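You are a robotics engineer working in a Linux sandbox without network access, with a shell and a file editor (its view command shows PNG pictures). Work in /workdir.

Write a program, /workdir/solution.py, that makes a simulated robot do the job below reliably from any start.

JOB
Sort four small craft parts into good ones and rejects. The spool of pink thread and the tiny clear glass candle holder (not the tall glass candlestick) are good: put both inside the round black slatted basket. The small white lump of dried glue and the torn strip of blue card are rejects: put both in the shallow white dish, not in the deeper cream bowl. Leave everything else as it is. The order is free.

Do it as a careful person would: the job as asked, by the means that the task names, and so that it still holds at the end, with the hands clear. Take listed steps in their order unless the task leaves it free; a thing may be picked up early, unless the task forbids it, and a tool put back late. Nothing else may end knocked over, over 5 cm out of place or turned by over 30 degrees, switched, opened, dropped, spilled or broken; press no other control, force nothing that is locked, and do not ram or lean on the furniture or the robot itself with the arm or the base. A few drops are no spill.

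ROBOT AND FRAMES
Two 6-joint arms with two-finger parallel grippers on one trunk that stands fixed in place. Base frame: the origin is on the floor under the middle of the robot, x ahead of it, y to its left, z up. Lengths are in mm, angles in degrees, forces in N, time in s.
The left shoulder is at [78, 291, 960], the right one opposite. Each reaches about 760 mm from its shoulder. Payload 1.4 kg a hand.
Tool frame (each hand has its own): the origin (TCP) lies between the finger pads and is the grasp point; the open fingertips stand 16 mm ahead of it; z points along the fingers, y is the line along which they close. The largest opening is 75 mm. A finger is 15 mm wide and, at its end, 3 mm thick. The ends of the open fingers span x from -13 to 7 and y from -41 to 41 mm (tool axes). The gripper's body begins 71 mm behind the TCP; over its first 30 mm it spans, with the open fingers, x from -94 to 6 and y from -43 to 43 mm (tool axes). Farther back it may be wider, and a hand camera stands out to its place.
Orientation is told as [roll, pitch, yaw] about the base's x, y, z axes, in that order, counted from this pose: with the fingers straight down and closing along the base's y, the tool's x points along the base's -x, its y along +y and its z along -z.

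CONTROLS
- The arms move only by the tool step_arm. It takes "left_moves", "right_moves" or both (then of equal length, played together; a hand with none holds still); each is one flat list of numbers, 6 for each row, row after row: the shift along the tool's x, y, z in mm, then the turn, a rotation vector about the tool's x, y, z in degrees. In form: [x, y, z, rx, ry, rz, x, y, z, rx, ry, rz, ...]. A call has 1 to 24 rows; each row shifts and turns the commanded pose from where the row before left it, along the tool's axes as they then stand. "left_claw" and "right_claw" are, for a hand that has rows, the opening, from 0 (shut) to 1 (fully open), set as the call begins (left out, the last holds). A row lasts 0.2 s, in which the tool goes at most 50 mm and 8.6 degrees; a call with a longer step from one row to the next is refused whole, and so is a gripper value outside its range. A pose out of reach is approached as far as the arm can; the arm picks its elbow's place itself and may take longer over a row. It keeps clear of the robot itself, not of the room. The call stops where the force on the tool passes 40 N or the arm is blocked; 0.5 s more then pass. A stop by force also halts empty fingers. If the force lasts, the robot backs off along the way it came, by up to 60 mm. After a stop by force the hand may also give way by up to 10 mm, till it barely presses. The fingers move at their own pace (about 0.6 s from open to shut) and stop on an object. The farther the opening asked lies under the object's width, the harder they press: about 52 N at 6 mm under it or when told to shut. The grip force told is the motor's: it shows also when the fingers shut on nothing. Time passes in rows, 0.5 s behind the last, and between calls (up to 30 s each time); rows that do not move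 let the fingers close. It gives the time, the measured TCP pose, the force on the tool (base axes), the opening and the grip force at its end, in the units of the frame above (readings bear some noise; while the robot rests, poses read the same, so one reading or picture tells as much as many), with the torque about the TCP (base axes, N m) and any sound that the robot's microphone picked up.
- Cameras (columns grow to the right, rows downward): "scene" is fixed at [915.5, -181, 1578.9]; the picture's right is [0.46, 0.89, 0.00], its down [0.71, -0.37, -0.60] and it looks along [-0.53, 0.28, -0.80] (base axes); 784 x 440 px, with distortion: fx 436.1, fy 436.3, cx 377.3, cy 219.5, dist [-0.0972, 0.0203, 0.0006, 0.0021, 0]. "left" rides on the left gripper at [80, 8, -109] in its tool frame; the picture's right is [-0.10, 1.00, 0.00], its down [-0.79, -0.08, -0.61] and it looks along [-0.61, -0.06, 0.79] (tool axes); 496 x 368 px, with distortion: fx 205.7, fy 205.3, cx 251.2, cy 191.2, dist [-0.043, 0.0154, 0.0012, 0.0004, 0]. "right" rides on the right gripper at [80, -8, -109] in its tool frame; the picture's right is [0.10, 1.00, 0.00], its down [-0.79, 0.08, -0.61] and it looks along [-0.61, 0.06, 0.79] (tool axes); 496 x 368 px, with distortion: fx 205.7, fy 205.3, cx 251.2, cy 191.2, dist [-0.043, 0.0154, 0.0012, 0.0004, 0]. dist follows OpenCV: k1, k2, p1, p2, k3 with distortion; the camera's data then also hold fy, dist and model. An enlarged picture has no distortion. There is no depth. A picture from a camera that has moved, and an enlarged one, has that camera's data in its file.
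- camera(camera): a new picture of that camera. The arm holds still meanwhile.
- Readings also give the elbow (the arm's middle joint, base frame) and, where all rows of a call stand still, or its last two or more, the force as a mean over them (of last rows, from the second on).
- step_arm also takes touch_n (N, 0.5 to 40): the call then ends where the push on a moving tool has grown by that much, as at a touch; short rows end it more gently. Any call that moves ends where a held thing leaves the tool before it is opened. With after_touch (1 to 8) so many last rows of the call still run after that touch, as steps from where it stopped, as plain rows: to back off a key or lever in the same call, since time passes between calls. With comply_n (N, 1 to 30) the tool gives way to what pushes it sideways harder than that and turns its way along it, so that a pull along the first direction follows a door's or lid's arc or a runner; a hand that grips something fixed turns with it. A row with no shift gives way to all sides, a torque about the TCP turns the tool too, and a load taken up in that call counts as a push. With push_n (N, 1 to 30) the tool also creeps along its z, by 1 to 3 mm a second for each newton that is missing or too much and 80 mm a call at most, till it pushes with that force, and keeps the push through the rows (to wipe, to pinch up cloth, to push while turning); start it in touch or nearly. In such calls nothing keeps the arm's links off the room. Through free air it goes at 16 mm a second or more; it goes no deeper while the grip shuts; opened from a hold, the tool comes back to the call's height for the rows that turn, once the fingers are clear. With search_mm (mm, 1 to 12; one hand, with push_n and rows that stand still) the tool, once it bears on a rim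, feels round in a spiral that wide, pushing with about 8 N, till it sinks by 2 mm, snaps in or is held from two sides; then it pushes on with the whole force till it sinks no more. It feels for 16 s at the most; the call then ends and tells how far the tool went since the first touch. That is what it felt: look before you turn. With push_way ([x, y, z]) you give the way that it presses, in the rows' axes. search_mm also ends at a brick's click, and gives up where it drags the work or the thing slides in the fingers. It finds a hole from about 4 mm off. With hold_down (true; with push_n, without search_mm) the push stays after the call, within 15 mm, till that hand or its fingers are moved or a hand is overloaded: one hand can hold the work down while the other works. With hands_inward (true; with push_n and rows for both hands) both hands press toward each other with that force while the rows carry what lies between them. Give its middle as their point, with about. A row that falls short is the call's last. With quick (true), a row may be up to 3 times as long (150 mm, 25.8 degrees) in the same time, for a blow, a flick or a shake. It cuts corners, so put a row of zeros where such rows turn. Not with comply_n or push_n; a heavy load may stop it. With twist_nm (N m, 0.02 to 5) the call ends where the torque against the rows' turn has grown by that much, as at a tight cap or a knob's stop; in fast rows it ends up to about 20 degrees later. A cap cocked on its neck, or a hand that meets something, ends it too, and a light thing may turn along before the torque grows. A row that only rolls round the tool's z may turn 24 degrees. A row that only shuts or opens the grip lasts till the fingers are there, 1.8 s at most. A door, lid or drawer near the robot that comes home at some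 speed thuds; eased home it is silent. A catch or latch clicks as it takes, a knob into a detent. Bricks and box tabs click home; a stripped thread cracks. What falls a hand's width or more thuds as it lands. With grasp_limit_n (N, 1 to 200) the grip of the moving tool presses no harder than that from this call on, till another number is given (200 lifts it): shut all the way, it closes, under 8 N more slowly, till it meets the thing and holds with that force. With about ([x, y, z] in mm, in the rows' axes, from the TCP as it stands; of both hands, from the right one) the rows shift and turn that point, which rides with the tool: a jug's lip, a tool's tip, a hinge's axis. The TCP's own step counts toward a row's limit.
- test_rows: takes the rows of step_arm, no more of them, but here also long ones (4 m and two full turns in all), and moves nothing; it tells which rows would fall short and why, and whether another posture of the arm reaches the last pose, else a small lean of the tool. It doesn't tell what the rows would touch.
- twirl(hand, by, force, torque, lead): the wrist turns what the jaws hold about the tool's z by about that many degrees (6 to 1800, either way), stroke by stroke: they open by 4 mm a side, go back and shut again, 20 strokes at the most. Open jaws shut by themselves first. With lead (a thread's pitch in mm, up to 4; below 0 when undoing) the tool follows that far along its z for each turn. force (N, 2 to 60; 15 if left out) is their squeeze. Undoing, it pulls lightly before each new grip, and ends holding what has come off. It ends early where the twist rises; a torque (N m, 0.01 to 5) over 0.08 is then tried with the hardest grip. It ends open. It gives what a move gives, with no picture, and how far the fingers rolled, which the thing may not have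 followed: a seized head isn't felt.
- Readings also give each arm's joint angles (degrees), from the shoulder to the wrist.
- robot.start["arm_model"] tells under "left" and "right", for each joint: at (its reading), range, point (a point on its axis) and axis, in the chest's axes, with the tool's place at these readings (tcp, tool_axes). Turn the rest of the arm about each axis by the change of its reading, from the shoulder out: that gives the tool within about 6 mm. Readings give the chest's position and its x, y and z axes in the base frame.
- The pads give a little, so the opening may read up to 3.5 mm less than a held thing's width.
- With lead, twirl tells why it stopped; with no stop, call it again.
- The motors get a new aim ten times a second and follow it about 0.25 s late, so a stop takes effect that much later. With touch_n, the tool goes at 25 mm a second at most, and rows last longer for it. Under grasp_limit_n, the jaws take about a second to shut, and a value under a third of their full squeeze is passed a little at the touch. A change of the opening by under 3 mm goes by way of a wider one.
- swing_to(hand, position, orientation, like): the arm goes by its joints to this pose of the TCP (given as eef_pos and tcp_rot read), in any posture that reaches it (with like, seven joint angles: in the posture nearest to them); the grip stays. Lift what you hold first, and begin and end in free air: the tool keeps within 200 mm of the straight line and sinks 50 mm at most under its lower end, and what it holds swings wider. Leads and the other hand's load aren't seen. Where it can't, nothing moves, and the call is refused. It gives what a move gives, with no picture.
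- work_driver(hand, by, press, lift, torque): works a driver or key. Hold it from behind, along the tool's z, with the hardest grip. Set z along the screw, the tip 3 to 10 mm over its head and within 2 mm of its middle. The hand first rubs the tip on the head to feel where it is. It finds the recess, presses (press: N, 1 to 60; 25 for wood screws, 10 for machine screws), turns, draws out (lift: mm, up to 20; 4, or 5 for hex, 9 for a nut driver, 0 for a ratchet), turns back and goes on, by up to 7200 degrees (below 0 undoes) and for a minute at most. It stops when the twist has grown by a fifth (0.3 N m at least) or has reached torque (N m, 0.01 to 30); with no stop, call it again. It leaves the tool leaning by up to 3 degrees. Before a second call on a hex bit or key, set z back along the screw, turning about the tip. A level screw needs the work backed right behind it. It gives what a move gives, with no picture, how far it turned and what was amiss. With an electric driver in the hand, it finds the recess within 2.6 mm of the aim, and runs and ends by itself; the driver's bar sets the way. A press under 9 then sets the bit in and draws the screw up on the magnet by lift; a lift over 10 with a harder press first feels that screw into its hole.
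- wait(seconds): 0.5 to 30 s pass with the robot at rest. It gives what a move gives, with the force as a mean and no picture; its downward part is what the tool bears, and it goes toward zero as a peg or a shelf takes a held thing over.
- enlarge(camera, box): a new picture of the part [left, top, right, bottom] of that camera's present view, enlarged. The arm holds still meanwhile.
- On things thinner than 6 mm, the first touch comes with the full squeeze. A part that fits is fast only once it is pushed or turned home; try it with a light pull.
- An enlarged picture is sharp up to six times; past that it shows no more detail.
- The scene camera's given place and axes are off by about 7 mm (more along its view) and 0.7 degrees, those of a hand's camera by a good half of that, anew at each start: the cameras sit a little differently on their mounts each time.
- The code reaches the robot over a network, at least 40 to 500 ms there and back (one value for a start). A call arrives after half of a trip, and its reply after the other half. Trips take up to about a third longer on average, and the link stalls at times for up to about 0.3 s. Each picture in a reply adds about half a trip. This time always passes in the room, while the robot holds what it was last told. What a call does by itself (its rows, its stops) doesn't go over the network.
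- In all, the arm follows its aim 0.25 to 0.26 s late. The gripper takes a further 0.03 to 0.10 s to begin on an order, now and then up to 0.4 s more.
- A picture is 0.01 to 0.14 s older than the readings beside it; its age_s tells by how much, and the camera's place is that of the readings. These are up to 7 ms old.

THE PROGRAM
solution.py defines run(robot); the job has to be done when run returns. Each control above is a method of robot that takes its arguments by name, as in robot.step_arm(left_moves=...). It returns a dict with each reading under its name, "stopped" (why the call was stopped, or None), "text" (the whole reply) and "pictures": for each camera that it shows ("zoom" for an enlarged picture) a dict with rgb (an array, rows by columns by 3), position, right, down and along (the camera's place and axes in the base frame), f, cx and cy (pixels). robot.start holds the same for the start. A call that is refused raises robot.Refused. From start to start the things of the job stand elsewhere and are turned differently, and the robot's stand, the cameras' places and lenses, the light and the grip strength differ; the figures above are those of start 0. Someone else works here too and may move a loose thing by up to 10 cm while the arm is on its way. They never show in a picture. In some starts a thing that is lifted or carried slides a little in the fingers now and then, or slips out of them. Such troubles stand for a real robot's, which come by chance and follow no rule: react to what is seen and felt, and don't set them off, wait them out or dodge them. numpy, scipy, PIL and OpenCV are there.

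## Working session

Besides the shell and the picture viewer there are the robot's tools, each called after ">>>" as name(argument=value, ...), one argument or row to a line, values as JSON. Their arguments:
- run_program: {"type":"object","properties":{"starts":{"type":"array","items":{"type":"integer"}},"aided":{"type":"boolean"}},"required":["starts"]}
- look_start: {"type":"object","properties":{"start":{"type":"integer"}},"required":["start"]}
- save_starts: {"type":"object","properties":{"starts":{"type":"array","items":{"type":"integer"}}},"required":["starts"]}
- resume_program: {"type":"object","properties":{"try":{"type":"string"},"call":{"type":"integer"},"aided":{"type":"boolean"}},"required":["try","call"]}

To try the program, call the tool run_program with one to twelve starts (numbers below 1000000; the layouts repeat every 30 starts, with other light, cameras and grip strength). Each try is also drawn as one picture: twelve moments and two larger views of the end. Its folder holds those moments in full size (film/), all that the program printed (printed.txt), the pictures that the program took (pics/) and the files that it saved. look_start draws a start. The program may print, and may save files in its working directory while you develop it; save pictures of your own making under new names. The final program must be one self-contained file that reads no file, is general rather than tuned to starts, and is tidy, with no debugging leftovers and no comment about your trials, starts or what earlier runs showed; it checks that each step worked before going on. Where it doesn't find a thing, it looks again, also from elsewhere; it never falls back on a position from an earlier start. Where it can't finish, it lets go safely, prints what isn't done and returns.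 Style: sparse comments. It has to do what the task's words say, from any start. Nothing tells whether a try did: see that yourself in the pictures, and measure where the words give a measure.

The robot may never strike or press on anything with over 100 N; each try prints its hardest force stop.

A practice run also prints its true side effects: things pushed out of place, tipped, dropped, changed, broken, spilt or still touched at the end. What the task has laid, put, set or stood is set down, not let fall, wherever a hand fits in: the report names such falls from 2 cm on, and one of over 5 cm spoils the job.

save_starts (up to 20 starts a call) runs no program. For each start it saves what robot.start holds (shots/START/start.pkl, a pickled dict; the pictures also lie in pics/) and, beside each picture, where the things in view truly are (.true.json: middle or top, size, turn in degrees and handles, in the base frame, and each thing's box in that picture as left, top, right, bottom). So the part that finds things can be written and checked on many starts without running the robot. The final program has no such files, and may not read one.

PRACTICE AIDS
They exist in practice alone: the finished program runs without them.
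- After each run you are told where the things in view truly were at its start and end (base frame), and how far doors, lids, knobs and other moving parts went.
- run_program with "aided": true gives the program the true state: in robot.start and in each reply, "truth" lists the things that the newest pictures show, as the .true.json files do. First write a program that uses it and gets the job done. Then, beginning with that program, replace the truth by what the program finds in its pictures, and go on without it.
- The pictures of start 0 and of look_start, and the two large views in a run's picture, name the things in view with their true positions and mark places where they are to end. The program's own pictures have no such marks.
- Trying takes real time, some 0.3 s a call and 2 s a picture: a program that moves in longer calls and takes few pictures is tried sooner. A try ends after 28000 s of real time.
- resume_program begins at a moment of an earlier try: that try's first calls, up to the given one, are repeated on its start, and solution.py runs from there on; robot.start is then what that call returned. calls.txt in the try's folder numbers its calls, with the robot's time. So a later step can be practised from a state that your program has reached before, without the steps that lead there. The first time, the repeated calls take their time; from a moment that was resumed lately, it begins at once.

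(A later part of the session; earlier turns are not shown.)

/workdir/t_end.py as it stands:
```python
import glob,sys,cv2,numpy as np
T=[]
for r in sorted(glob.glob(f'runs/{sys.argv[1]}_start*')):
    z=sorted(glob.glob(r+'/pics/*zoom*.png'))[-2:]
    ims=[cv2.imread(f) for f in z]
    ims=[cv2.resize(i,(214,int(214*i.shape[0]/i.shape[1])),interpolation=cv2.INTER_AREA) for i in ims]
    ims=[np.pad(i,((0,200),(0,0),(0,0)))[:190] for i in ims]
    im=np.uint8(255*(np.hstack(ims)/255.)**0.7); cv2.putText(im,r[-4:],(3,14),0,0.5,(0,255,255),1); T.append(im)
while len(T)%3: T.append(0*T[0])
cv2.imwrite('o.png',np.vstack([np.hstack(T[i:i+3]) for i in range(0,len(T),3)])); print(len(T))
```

>>> run_program(
  starts=[5082,5083,5084,5085,5086,5087,5088,5089,5090,5091,5092,5093],
)

```text
start 5082: the program ran to its end; ended at 286 s after 154 calls; force stops 0; side effects: none; picture: runs/086_start5082/film.png
truly, at the start (base frame, mm): thread spool middle [453.0, -29.0, 771.0], turned -110.0 degrees; round slatted basket middle [708.0, -121.0, 788.0], turned -36.0 degrees; small glass candle holder middle [500.0, 26.0, 764.0], turned -4.0 degrees; dried glue wad middle [418.0, 84.0, 756.0], turned 178.0 degrees; trinket dish middle [579.0, 84.0, 762.0], turned -36.0 degrees; torn card scrap middle [460.0, -96.0, 759.0], turned 24.0 degrees; ring light middle [549.0, 286.0, 955.0], turned -45.0 degrees; ring light key middle [528.0, 274.0, 772.0], slid to -0.0 (shut 0.0, open 2.0); eraser middle [589.0, -196.0, 756.0], turned -45.0 degrees
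truly, at the end (base frame, mm): thread spool middle [705.0, -124.0, 775.0], turned -133.0 degrees; round slatted basket middle [708.0, -121.0, 788.0], turned -35.0 degrees; small glass candle holder middle [739.0, -121.0, 768.0], turned -16.0 degrees; dried glue wad middle [577.0, 68.0, 765.0], turned 93.0 degrees; trinket dish middle [579.0, 84.0, 762.0], turned -36.0 degrees; torn card scrap middle [577.0, 92.0, 770.0], turned 30.0 degrees; glued vase middle [290.0, 613.0, 802.0], turned -45.0 degrees; glue dish middle [176.0, 719.0, 763.0], turned -26.0 degrees; shallow plastic tub middle [309.0, 633.0, 777.0], turned -28.0 degrees; silver glitter jar lid middle [168.0, 834.0, 866.0], turned -45.0 degrees; flat glue brush middle [22.0, 810.0, 756.0], turned -53.0 degrees; silver glitter jar middle [168.0, 834.0, 811.0], turned -45.0 degrees; glue bottle lid middle [95.0, 894.0, 861.0], turned 105.0 degrees; glue bottle middle [95.0, 894.0, 807.0], turned 105.0 degrees; tall glass candlestick middle [261.0, 861.0, 852.0], turned -35.0 degrees
truly, parts that move: ring light key slides from 0 (shut) to 2 (open) mm: -0 at the start, -0 to -0 on the way, -0 at the end; tripod clamp jaw slides from -2 (shut) to 20 (open) mm: -0.3 at the start, -0.3 to -0.3 on the way, -0.3 at the end

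start 5083: the program ran to its end; ended at 411 s after 244 calls; force stops 0; side effects: none; picture: runs/086_start5083/film.png
truly, at the start (base frame, mm): thread spool middle [449.0, -153.0, 771.0], turned 107.0 degrees; round slatted basket middle [624.0, -34.0, 788.0], turned -45.0 degrees; small glass candle holder middle [359.0, 17.0, 764.0], turned 135.0 degrees; dried glue wad middle [309.0, 146.0, 756.0], turned -42.0 degrees; trinket dish middle [489.0, 99.0, 762.0], turned -127.0 degrees; torn card scrap middle [403.0, -75.0, 759.0], turned -124.0 degrees; ring light middle [479.0, 286.0, 955.0], turned -45.0 degrees; ring light key middle [457.0, 274.0, 772.0], slid to -0.0 (shut 0.0, open 2.0); brush water cup middle [561.0, 366.0, 793.0], turned -45.0 degrees; wide glue brush middle [589.0, 139.0, 756.0], turned -41.0 degrees; bead bowl middle [629.0, 262.0, 773.0], turned -45.0 degrees
truly, at the end (base frame, mm): thread spool middle [599.0, -43.0, 775.0], turned 105.0 degrees; round slatted basket middle [624.0, -34.0, 788.0], turned -45.0 degrees; small glass candle holder middle [650.0, -37.0, 768.0], turned 111.0 degrees; dried glue wad middle [479.0, 86.0, 764.0], turned -53.0 degrees; trinket dish middle [490.0, 99.0, 762.0], turned -127.0 degrees; torn card scrap middle [494.0, 106.0, 770.0], turned 148.0 degrees; glued vase middle [219.0, 613.0, 802.0], turned -45.0 degrees; shallow plastic tub middle [238.0, 633.0, 777.0], turned -28.0 degrees; glue dish middle [105.0, 719.0, 763.0], turned -26.0 degrees; silver glitter jar lid middle [98.0, 834.0, 866.0], turned -45.0 degrees; silver glitter jar middle [98.0, 834.0, 811.0], turned -45.0 degrees; flat glue brush middle [-49.0, 810.0, 756.0], turned -53.0 degrees; tall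 glass candlestick middle [190.0, 861.0, 852.0], turned -35.0 degrees; glue bottle lid middle [25.0, 894.0, 861.0], turned 105.0 degrees; tripod clamp jaw middle [396.0, 794.0, 1029.0], slid to -0.3 (shut -2.0, open 20.0); ring light middle [479.0, 286.0, 955.0], turned -45.0 degrees
truly, parts that move: ring light key slides from 0 (shut) to 2 (open) mm: -0 at the start, -0 to -0 on the way, -0 at the end; tripod clamp jaw slides from -2 (shut) to 20 (open) mm: -0.3 at the start, -0.3 to -0.3 on the way, -0.3 at the end; tripod head turns from 0 (shut) to 25 (open) degrees: 0.2 at the start, 0.2 to 0.2 on the way, 0.2 at the end

start 5084: the program ran to its end; ended at 303 s after 160 calls; force stops 0; side effects: none; picture: runs/086_start5084/film.png
truly, at the start (base frame, mm): thread spool middle [571.0, 16.0, 771.0], turned -138.0 degrees; round slatted basket middle [675.0, -99.0, 788.0], turned 121.0 degrees; small glass candle holder middle [432.0, 70.0, 764.0], turned 12.0 degrees; dried glue wad middle [322.0, 154.0, 756.0], turned -83.0 degrees; trinket dish middle [546.0, 115.0, 762.0], turned -45.0 degrees; torn card scrap middle [497.0, -63.0, 759.0], turned 160.0 degrees; ring light middle [549.0, 286.0, 955.0], turned -45.0 degrees; ring light key middle [528.0, 274.0, 772.0], slid to -0.0 (shut 0.0, open 2.0); eraser middle [589.0, -196.0, 756.0], turned -45.0 degrees
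truly, at the end (base frame, mm): thread spool middle [665.0, -106.0, 775.0], turned -133.0 degrees; round slatted basket middle [675.0, -99.0, 788.0], turned 121.0 degrees; small glass candle holder middle [699.0, -80.0, 768.0], turned -16.0 degrees; dried glue wad middle [532.0, 115.0, 766.0], turned -70.0 degrees; trinket dish middle [546.0, 115.0, 762.0], turned -45.0 degrees; torn card scrap middle [553.0, 110.0, 771.0], turned -137.0 degrees; glued vase middle [290.0, 613.0, 802.0], turned -45.0 degrees; glue dish middle [176.0, 719.0, 763.0], turned -26.0 degrees; shallow plastic tub middle [309.0, 633.0, 777.0], turned -28.0 degrees; silver glitter jar lid middle [168.0, 834.0, 866.0], turned -45.0 degrees; flat glue brush middle [22.0, 810.0, 756.0], turned -53.0 degrees; silver glitter jar middle [168.0, 834.0, 811.0], turned -45.0 degrees; glue bottle lid middle [95.0, 894.0, 861.0], turned 105.0 degrees; glue bottle middle [95.0, 894.0, 807.0], turned 105.0 degrees; tall glass candlestick middle [261.0, 861.0, 852.0], turned -35.0 degrees
truly, parts that move: ring light key slides from 0 (shut) to 2 (open) mm: -0 at the start, -0 to -0 on the way, -0 at the end; tripod clamp jaw slides from -2 (shut) to 20 (open) mm: -0.3 at the start, -0.3 to -0.3 on the way, -0.3 at the end

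start 5085: the program ran to its end; ended at 290 s after 167 calls; force stops 0; side effects: none; picture: runs/086_start5085/film.png
truly, at the start (base frame, mm): thread spool middle [570.0, -126.0, 771.0], turned 106.0 degrees; round slatted basket middle [700.0, -202.0, 788.0], turned 117.0 degrees; small glass candle holder middle [417.0, 13.0, 764.0], turned -118.0 degrees; dried glue wad middle [329.0, 29.0, 756.0], turned 161.0 degrees; trinket dish middle [564.0, 12.0, 762.0], turned -138.0 degrees; torn card scrap middle [347.0, -91.0, 759.0], turned 142.0 degrees; ring light middle [549.0, 215.0, 955.0], turned -45.0 degrees; ring light key middle [528.0, 203.0, 772.0], slid to -0.0 (shut 0.0, open 2.0); eraser middle [589.0, -267.0, 756.0], turned -45.0 degrees
truly, at the end (base frame, mm): thread spool middle [679.0, -207.0, 775.0], turned 97.0 degrees; round slatted basket middle [699.0, -203.0, 788.0], turned 117.0 degrees; small glass candle holder middle [717.0, -190.0, 768.0], turned -157.0 degrees; dried glue wad middle [577.0, 20.0, 764.0], turned 101.0 degrees; trinket dish middle [564.0, 12.0, 762.0], turned -138.0 degrees; torn card scrap middle [557.0, 6.0, 770.0], turned 134.0 degrees; glued vase middle [290.0, 542.0, 802.0], turned -45.0 degrees; glue dish middle [176.0, 648.0, 763.0], turned -26.0 degrees; silver glitter jar lid middle [168.0, 764.0, 866.0], turned -45.0 degrees; shallow plastic tub middle [309.0, 562.0, 777.0], turned -28.0 degrees; flat glue brush middle [22.0, 739.0, 756.0], turned -53.0 degrees; silver glitter jar middle [168.0, 764.0, 811.0], turned -45.0 degrees; glue bottle lid middle [95.0, 823.0, 861.0], turned 105.0 degrees; glue bottle middle [95.0, 823.0, 807.0], turned 105.0 degrees; tall glass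 candlestick middle [260.0, 790.0, 852.0], turned -35.0 degrees
truly, parts that move: ring light key slides from 0 (shut) to 2 (open) mm: -0 at the start, -0 to -0 on the way, -0 at the end; tripod clamp jaw slides from -2 (shut) to 20 (open) mm: -0.3 at the start, -0.3 to -0.3 on the way, -0.3 at the end; tripod head turns from 0 (shut) to 25 (open) degrees: 0.2 at the start, 0.2 to 0.2 on the way, 0.2 at the end

start 5086: the program ran to its end; ended at 383 s after 191 calls; force stops 0; side effects: none; picture: runs/086_start5086/film.png
truly, at the start (base frame, mm): thread spool middle [576.0, -105.0, 771.0], turned 118.0 degrees; round slatted basket middle [747.0, -146.0, 788.0], turned -171.0 degrees; small glass candle holder middle [606.0, 12.0, 764.0], turned 122.0 degrees; dried glue wad middle [330.0, 28.0, 756.0], turned -152.0 degrees; trinket dish middle [430.0, 115.0, 762.0], turned -134.0 degrees; torn card scrap middle [457.0, -128.0, 759.0], turned -40.0 degrees; ring light middle [549.0, 286.0, 955.0], turned -45.0 degrees; eraser middle [589.0, -196.0, 756.0], turned -45.0 degrees; ring light key middle [528.0, 274.0, 772.0], slid to -0.0 (shut 0.0, open 2.0)
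truly, at the end (base frame, mm): thread spool middle [721.0, -159.0, 775.0], turned 108.0 degrees; round slatted basket middle [746.0, -152.0, 788.0], turned -167.0 degrees; small glass candle holder middle [768.0, -156.0, 768.0], turned 113.0 degrees; dried glue wad middle [414.0, 125.0, 767.0], turned 50.0 degrees; trinket dish middle [430.0, 115.0, 762.0], turned -134.0 degrees; torn card scrap middle [436.0, 111.0, 771.0], turned 47.0 degrees; glued vase middle [290.0, 613.0, 802.0], turned -45.0 degrees; glue dish middle [176.0, 719.0, 763.0], turned -26.0 degrees; shallow plastic tub middle [309.0, 633.0, 777.0], turned -28.0 degrees; silver glitter jar lid middle [168.0, 834.0, 866.0], turned -45.0 degrees; flat glue brush middle [22.0, 810.0, 756.0], turned -53.0 degrees; silver glitter jar middle [168.0, 834.0, 811.0], turned -45.0 degrees; glue bottle lid middle [95.0, 894.0, 861.0], turned 105.0 degrees
truly, parts that move: ring light key slides from 0 (shut) to 2 (open) mm: -0 at the start, -0 to -0 on the way, -0 at the end

start 5087: the program ran to its end; ended at 308 s after 149 calls; force stops 0; side effects: none; picture: runs/086_start5087/film.png
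truly, at the start (base frame, mm): thread spool middle [493.0, -30.0, 771.0], turned -118.0 degrees; round slatted basket middle [727.0, -146.0, 788.0], turned 23.0 degrees; small glass candle holder middle [619.0, -28.0, 764.0], turned -84.0 degrees; dried glue wad middle [413.0, 2.0, 756.0], turned -92.0 degrees; trinket dish middle [462.0, 87.0, 762.0], turned -46.0 degrees; torn card scrap middle [548.0, -81.0, 759.0], turned 72.0 degrees; ring light middle [549.0, 286.0, 955.0], turned -45.0 degrees; ring light key middle [528.0, 274.0, 772.0], slid to -0.0 (shut 0.0, open 2.0); eraser middle [589.0, -196.0, 756.0], turned -45.0 degrees
truly, at the end (base frame, mm): thread spool middle [699.0, -153.0, 775.0], turned -134.0 degrees; round slatted basket middle [726.0, -146.0, 788.0], turned 23.0 degrees; small glass candle holder middle [748.0, -140.0, 768.0], turned -102.0 degrees; dried glue wad middle [471.0, 74.0, 764.0], turned 3.0 degrees; trinket dish middle [462.0, 87.0, 762.0], turned -47.0 degrees; torn card scrap middle [456.0, 92.0, 769.0], turned 46.0 degrees; glued vase middle [290.0, 613.0, 802.0], turned -45.0 degrees; glue dish middle [176.0, 719.0, 763.0], turned -26.0 degrees; shallow plastic tub middle [309.0, 633.0, 777.0], turned -28.0 degrees; silver glitter jar lid middle [168.0, 834.0, 866.0], turned -45.0 degrees; flat glue brush middle [22.0, 810.0, 756.0], turned -53.0 degrees; silver glitter jar middle [168.0, 834.0, 811.0], turned -45.0 degrees; glue bottle lid middle [95.0, 894.0, 861.0], turned 105.0 degrees; glue bottle middle [95.0, 894.0, 807.0], turned 105.0 degrees; tall glass candlestick middle [261.0, 861.0, 852.0], turned -35.0 degrees
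truly, parts that move: ring light key slides from 0 (shut) to 2 (open) mm: -0 at the start, -0 to -0 on the way, -0 at the end

start 5088: the program ran to its end; ended at 329 s after 178 calls; force stops 0; side effects: none; picture: runs/086_start5088/film.png
truly, at the start (base frame, mm): thread spool middle [505.0, -212.0, 771.0], turned 147.0 degrees; round slatted basket middle [617.0, -130.0, 788.0], turned -39.0 degrees; small glass candle holder middle [497.0, -76.0, 764.0], turned -45.0 degrees; dried glue wad middle [339.0, 79.0, 756.0], turned 131.0 degrees; trinket dish middle [470.0, 47.0, 762.0], turned 101.0 degrees; torn card scrap middle [395.0, -121.0, 759.0], turned -77.0 degrees; ring light middle [549.0, 215.0, 955.0], turned -45.0 degrees; eraser middle [589.0, -267.0, 756.0], turned -45.0 degrees; ring light key middle [528.0, 203.0, 772.0], slid to -0.0 (shut 0.0, open 2.0)
truly, at the end (base frame, mm): thread spool middle [655.0, -127.0, 775.0], turned 135.0 degrees; round slatted basket middle [617.0, -130.0, 788.0], turned -39.0 degrees; small glass candle holder middle [617.0, -116.0, 768.0], turned -16.0 degrees; dried glue wad middle [470.0, 62.0, 764.0], turned 168.0 degrees; trinket dish middle [470.0, 46.0, 762.0], turned 101.0 degrees; torn card scrap middle [472.0, 34.0, 772.0], turned -165.0 degrees; glue dish middle [176.0, 648.0, 763.0], turned -26.0 degrees; glued vase middle [290.0, 542.0, 802.0], turned -45.0 degrees; silver glitter jar lid middle [168.0, 764.0, 866.0], turned -45.0 degrees; flat glue brush middle [22.0, 739.0, 756.0], turned -53.0 degrees; shallow plastic tub middle [309.0, 562.0, 777.0], turned -28.0 degrees; silver glitter jar middle [168.0, 764.0, 811.0], turned -45.0 degrees; glue bottle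 lid middle [95.0, 823.0, 861.0], turned 105.0 degrees; plastic offcut middle [94.0, 780.0, 751.0], turned -38.0 degrees; glue bottle middle [95.0, 823.0, 807.0], turned 105.0 degrees; tall glass candlestick middle [261.0, 790.0, 852.0], turned -35.0 degrees
truly, parts that move: ring light key slides from 0 (shut) to 2 (open) mm: -0 at the start, -0 to -0 on the way, -0 at the end

start 5089: the program ran to its end; ended at 389 s after 189 calls; force stops 0; side effects: small glass candle holder was let fall 2 cm into its place; picture: runs/086_start5089/film.png
truly, at the start (base frame, mm): thread spool middle [479.0, 33.0, 771.0], turned -93.0 degrees; round slatted basket middle [730.0, 2.0, 788.0], turned -45.0 degrees; small glass candle holder middle [540.0, -18.0, 764.0], turned -52.0 degrees; dried glue wad middle [371.0, 93.0, 756.0], turned -23.0 degrees; trinket dish middle [474.0, 185.0, 762.0], turned -138.0 degrees; torn card scrap middle [490.0, -66.0, 759.0], turned -178.0 degrees; ring light middle [585.0, 321.0, 955.0], turned -45.0 degrees; ring light key middle [563.0, 309.0, 772.0], slid to -0.0 (shut 0.0, open 2.0)
truly, at the end (base frame, mm): thread spool middle [766.0, -2.0, 779.0], turned -106.0 degrees; round slatted basket middle [725.0, 3.0, 788.0], turned -46.0 degrees; small glass candle holder middle [714.0, 6.0, 768.0], turned -56.0 degrees; dried glue wad middle [482.0, 173.0, 764.0], turned -79.0 degrees; trinket dish middle [474.0, 185.0, 762.0], turned -138.0 degrees; torn card scrap middle [468.0, 191.0, 769.0], turned -139.0 degrees; glued vase middle [325.0, 648.0, 802.0], turned -45.0 degrees; shallow plastic tub middle [344.0, 668.0, 777.0], turned -28.0 degrees; flat glue brush middle [57.0, 845.0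, 756.0], turned -53.0 degrees; silver glitter jar lid middle [203.0, 870.0, 866.0], turned -45.0 degrees; silver glitter jar middle [203.0, 870.0, 811.0], turned -45.0 degrees
truly, parts that move: ring light key slides from 0 (shut) to 2 (open) mm: -0 at the start, -0 to -0 on the way, -0 at the end

start 5090: the program ran to its end; ended at 327 s after 186 calls; force stops 0; side effects: none; picture: runs/086_start5090/film.png
truly, at the start (base frame, mm): thread spool middle [590.0, -40.0, 771.0], turned -83.0 degrees; round slatted basket middle [693.0, -113.0, 788.0], turned 41.0 degrees; small glass candle holder middle [470.0, 45.0, 764.0], turned -57.0 degrees; dried glue wad middle [274.0, 84.0, 756.0], turned -86.0 degrees; trinket dish middle [546.0, 115.0, 762.0], turned -45.0 degrees; torn card scrap middle [476.0, -73.0, 759.0], turned -112.0 degrees; ring light middle [549.0, 286.0, 955.0], turned -45.0 degrees; ring light key middle [528.0, 274.0, 772.0], slid to -0.0 (shut 0.0, open 2.0); eraser middle [589.0, -196.0, 756.0], turned -45.0 degrees
truly, at the end (base frame, mm): thread spool middle [685.0, -117.0, 775.0], turned -51.0 degrees; round slatted basket middle [693.0, -113.0, 788.0], turned 41.0 degrees; small glass candle holder middle [724.0, -97.0, 768.0], turned -46.0 degrees; dried glue wad middle [541.0, 114.0, 773.0], turned -98.0 degrees; trinket dish middle [547.0, 116.0, 762.0], turned -45.0 degrees; torn card scrap middle [556.0, 122.0, 770.0], turned 123.0 degrees; glued vase middle [290.0, 613.0, 802.0], turned -45.0 degrees; glue dish middle [176.0, 719.0, 763.0], turned -26.0 degrees; shallow plastic tub middle [309.0, 633.0, 777.0], turned -28.0 degrees; silver glitter jar lid middle [168.0, 834.0, 866.0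], turned -45.0 degrees; silver glitter jar middle [168.0, 834.0, 811.0], turned -45.0 degrees; glue bottle lid middle [95.0, 894.0, 861.0], turned 105.0 degrees; plastic offcut middle [94.0, 851.0, 751.0], turned -38.0 degrees; glue bottle middle [95.0, 894.0, 807.0], turned 105.0 degrees
truly, parts that move: ring light key slides from 0 (shut) to 2 (open) mm: -0 at the start, -0 to -0 on the way, -0 at the end; tripod clamp jaw slides from -2 (shut) to 20 (open) mm: -0.3 at the start, -0.3 to -0.3 on the way, -0.3 at the end

start 5091: the program ran to its end; ended at 322 s after 180 calls; force stops 0; side effects: none; picture: runs/086_start5091/film.png
truly, at the start (base frame, mm): thread spool middle [661.0, 17.0, 771.0], turned 129.0 degrees; round slatted basket middle [744.0, -93.0, 788.0], turned -135.0 degrees; small glass candle holder middle [441.0, -10.0, 764.0], turned 145.0 degrees; dried glue wad middle [318.0, 147.0, 756.0], turned 169.0 degrees; trinket dish middle [464.0, 101.0, 762.0], turned -132.0 degrees; torn card scrap middle [513.0, -127.0, 759.0], turned -108.0 degrees; ring light middle [549.0, 286.0, 955.0], turned -45.0 degrees; ring light key middle [528.0, 274.0, 772.0], slid to -0.0 (shut 0.0, open 2.0); eraser middle [589.0, -196.0, 756.0], turned -45.0 degrees
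truly, at the end (base frame, mm): thread spool middle [703.0, -110.0, 775.0], turned 108.0 degrees; round slatted basket middle [741.0, -100.0, 788.0], turned -133.0 degrees; small glass candle holder middle [745.0, -114.0, 768.0], turned 130.0 degrees; dried glue wad middle [479.0, 92.0, 764.0], turned -174.0 degrees; trinket dish middle [464.0, 101.0, 762.0], turned -132.0 degrees; torn card scrap middle [459.0, 105.0, 769.0], turned -133.0 degrees; glued vase middle [290.0, 613.0, 802.0], turned -45.0 degrees; glue dish middle [176.0, 719.0, 763.0], turned -26.0 degrees; shallow plastic tub middle [309.0, 633.0, 777.0], turned -28.0 degrees; silver glitter jar lid middle [168.0, 834.0, 866.0], turned -45.0 degrees; flat glue brush middle [22.0, 810.0, 756.0], turned -53.0 degrees; silver glitter jar middle [168.0, 834.0, 811.0], turned -45.0 degrees; glue bottle lid middle [95.0, 894.0, 861.0], turned 105.0 degrees
truly, parts that move: ring light key slides from 0 (shut) to 2 (open) mm: -0 at the start, -0 to -0 on the way, -0 at the end; tripod clamp jaw slides from -2 (shut) to 20 (open) mm: -0.3 at the start, -0.3 to -0.3 on the way, -0.3 at the end

start 5092: the program ran to its end; ended at 286 s after 148 calls; force stops 0; side effects: small glass candle holder was let fall 3 cm into its place; picture: runs/086_start5092/film.png
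truly, at the start (base frame, mm): thread spool middle [641.0, 18.0, 771.0], turned 64.0 degrees; round slatted basket middle [765.0, -33.0, 788.0], turned -45.0 degrees; small glass candle holder middle [651.0, -109.0, 764.0], turned 67.0 degrees; dried glue wad middle [392.0, 60.0, 756.0], turned -11.0 degrees; trinket dish middle [545.0, 69.0, 762.0], turned -31.0 degrees; torn card scrap middle [514.0, -33.0, 759.0], turned -54.0 degrees; ring light middle [620.0, 286.0, 955.0], turned -45.0 degrees; ring light key middle [599.0, 274.0, 772.0], slid to -0.0 (shut 0.0, open 2.0); eraser middle [659.0, -196.0, 756.0], turned -45.0 degrees
truly, at the end (base frame, mm): thread spool middle [742.0, -46.0, 779.0], turned 67.0 degrees; round slatted basket middle [759.0, -36.0, 788.0], turned -45.0 degrees; small glass candle holder middle [762.0, -27.0, 768.0], turned 58.0 degrees; dried glue wad middle [529.0, 66.0, 769.0], turned -59.0 degrees; trinket dish middle [545.0, 69.0, 762.0], turned -31.0 degrees; torn card scrap middle [548.0, 66.0, 769.0], turned 43.0 degrees; glue dish middle [246.0, 719.0, 763.0], turned -26.0 degrees; glued vase middle [361.0, 613.0, 802.0], turned -45.0 degrees; flat glue brush middle [93.0, 810.0, 756.0], turned -53.0 degrees; silver glitter jar lid middle [239.0, 834.0, 866.0], turned -45.0 degrees; shallow plastic tub middle [379.0, 633.0, 777.0], turned -28.0 degrees; silver glitter jar middle [239.0, 834.0, 811.0], turned -45.0 degrees; glue bottle lid middle [166.0, 894.0, 861.0], turned 105.0 degrees
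truly, parts that move: ring light key slides from 0 (shut) to 2 (open) mm: -0 at the start, -0 to -0 on the way, -0 at the end

start 5093: the program ran to its end; ended at 284 s after 158 calls; force stops 0; side effects: none; picture: runs/086_start5093/film.png
truly, at the start (base frame, mm): thread spool middle [618.0, -113.0, 771.0], turned 47.0 degrees; round slatted basket middle [730.0, -69.0, 788.0], turned -45.0 degrees; small glass candle holder middle [601.0, -31.0, 764.0], turned -23.0 degrees; dried glue wad middle [350.0, 32.0, 756.0], turned 104.0 degrees; trinket dish middle [582.0, 80.0, 762.0], turned -45.0 degrees; torn card scrap middle [488.0, -92.0, 759.0], turned 104.0 degrees; ring light middle [585.0, 251.0, 955.0], turned -45.0 degrees; ring light key middle [563.0, 239.0, 772.0], slid to -0.0 (shut 0.0, open 2.0); eraser middle [624.0, -231.0, 756.0], turned -45.0 degrees
truly, at the end (base frame, mm): thread spool middle [704.0, -76.0, 775.0], turned 53.0 degrees; round slatted basket middle [725.0, -68.0, 788.0], turned -47.0 degrees; small glass candle holder middle [740.0, -57.0, 768.0], turned -38.0 degrees; dried glue wad middle [565.0, 76.0, 766.0], turned 125.0 degrees; trinket dish middle [581.0, 79.0, 762.0], turned -47.0 degrees; torn card scrap middle [588.0, 73.0, 770.0], turned 48.0 degrees; glued vase middle [325.0, 578.0, 802.0], turned -45.0 degrees; glue dish middle [211.0, 684.0, 763.0], turned -26.0 degrees; shallow plastic tub middle [344.0, 598.0, 777.0], turned -28.0 degrees; silver glitter jar lid middle [203.0, 799.0, 866.0], turned -45.0 degrees; flat glue brush middle [57.0, 774.0, 756.0], turned -53.0 degrees; silver glitter jar middle [203.0, 799.0, 811.0], turned -45.0 degrees; glue bottle lid middle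 [130.0, 858.0, 861.0], turned 105.0 degrees; glue bottle middle [130.0, 858.0, 807.0], turned 105.0 degrees; tall glass candlestick middle [296.0, 825.0, 852.0], turned -35.0 degrees
truly, parts that move: ring light key slides from 0 (shut) to 2 (open) mm: -0 at the start, -0 to -0 on the way, -0 at the end
```

```bash
cd /workdir && cp solution.py solution_086.bak && rm -rf src_086 && cp -r src src_086 && cat runs/086_*/printed.txt; python3 t_end.py 086
```

```text
12
```

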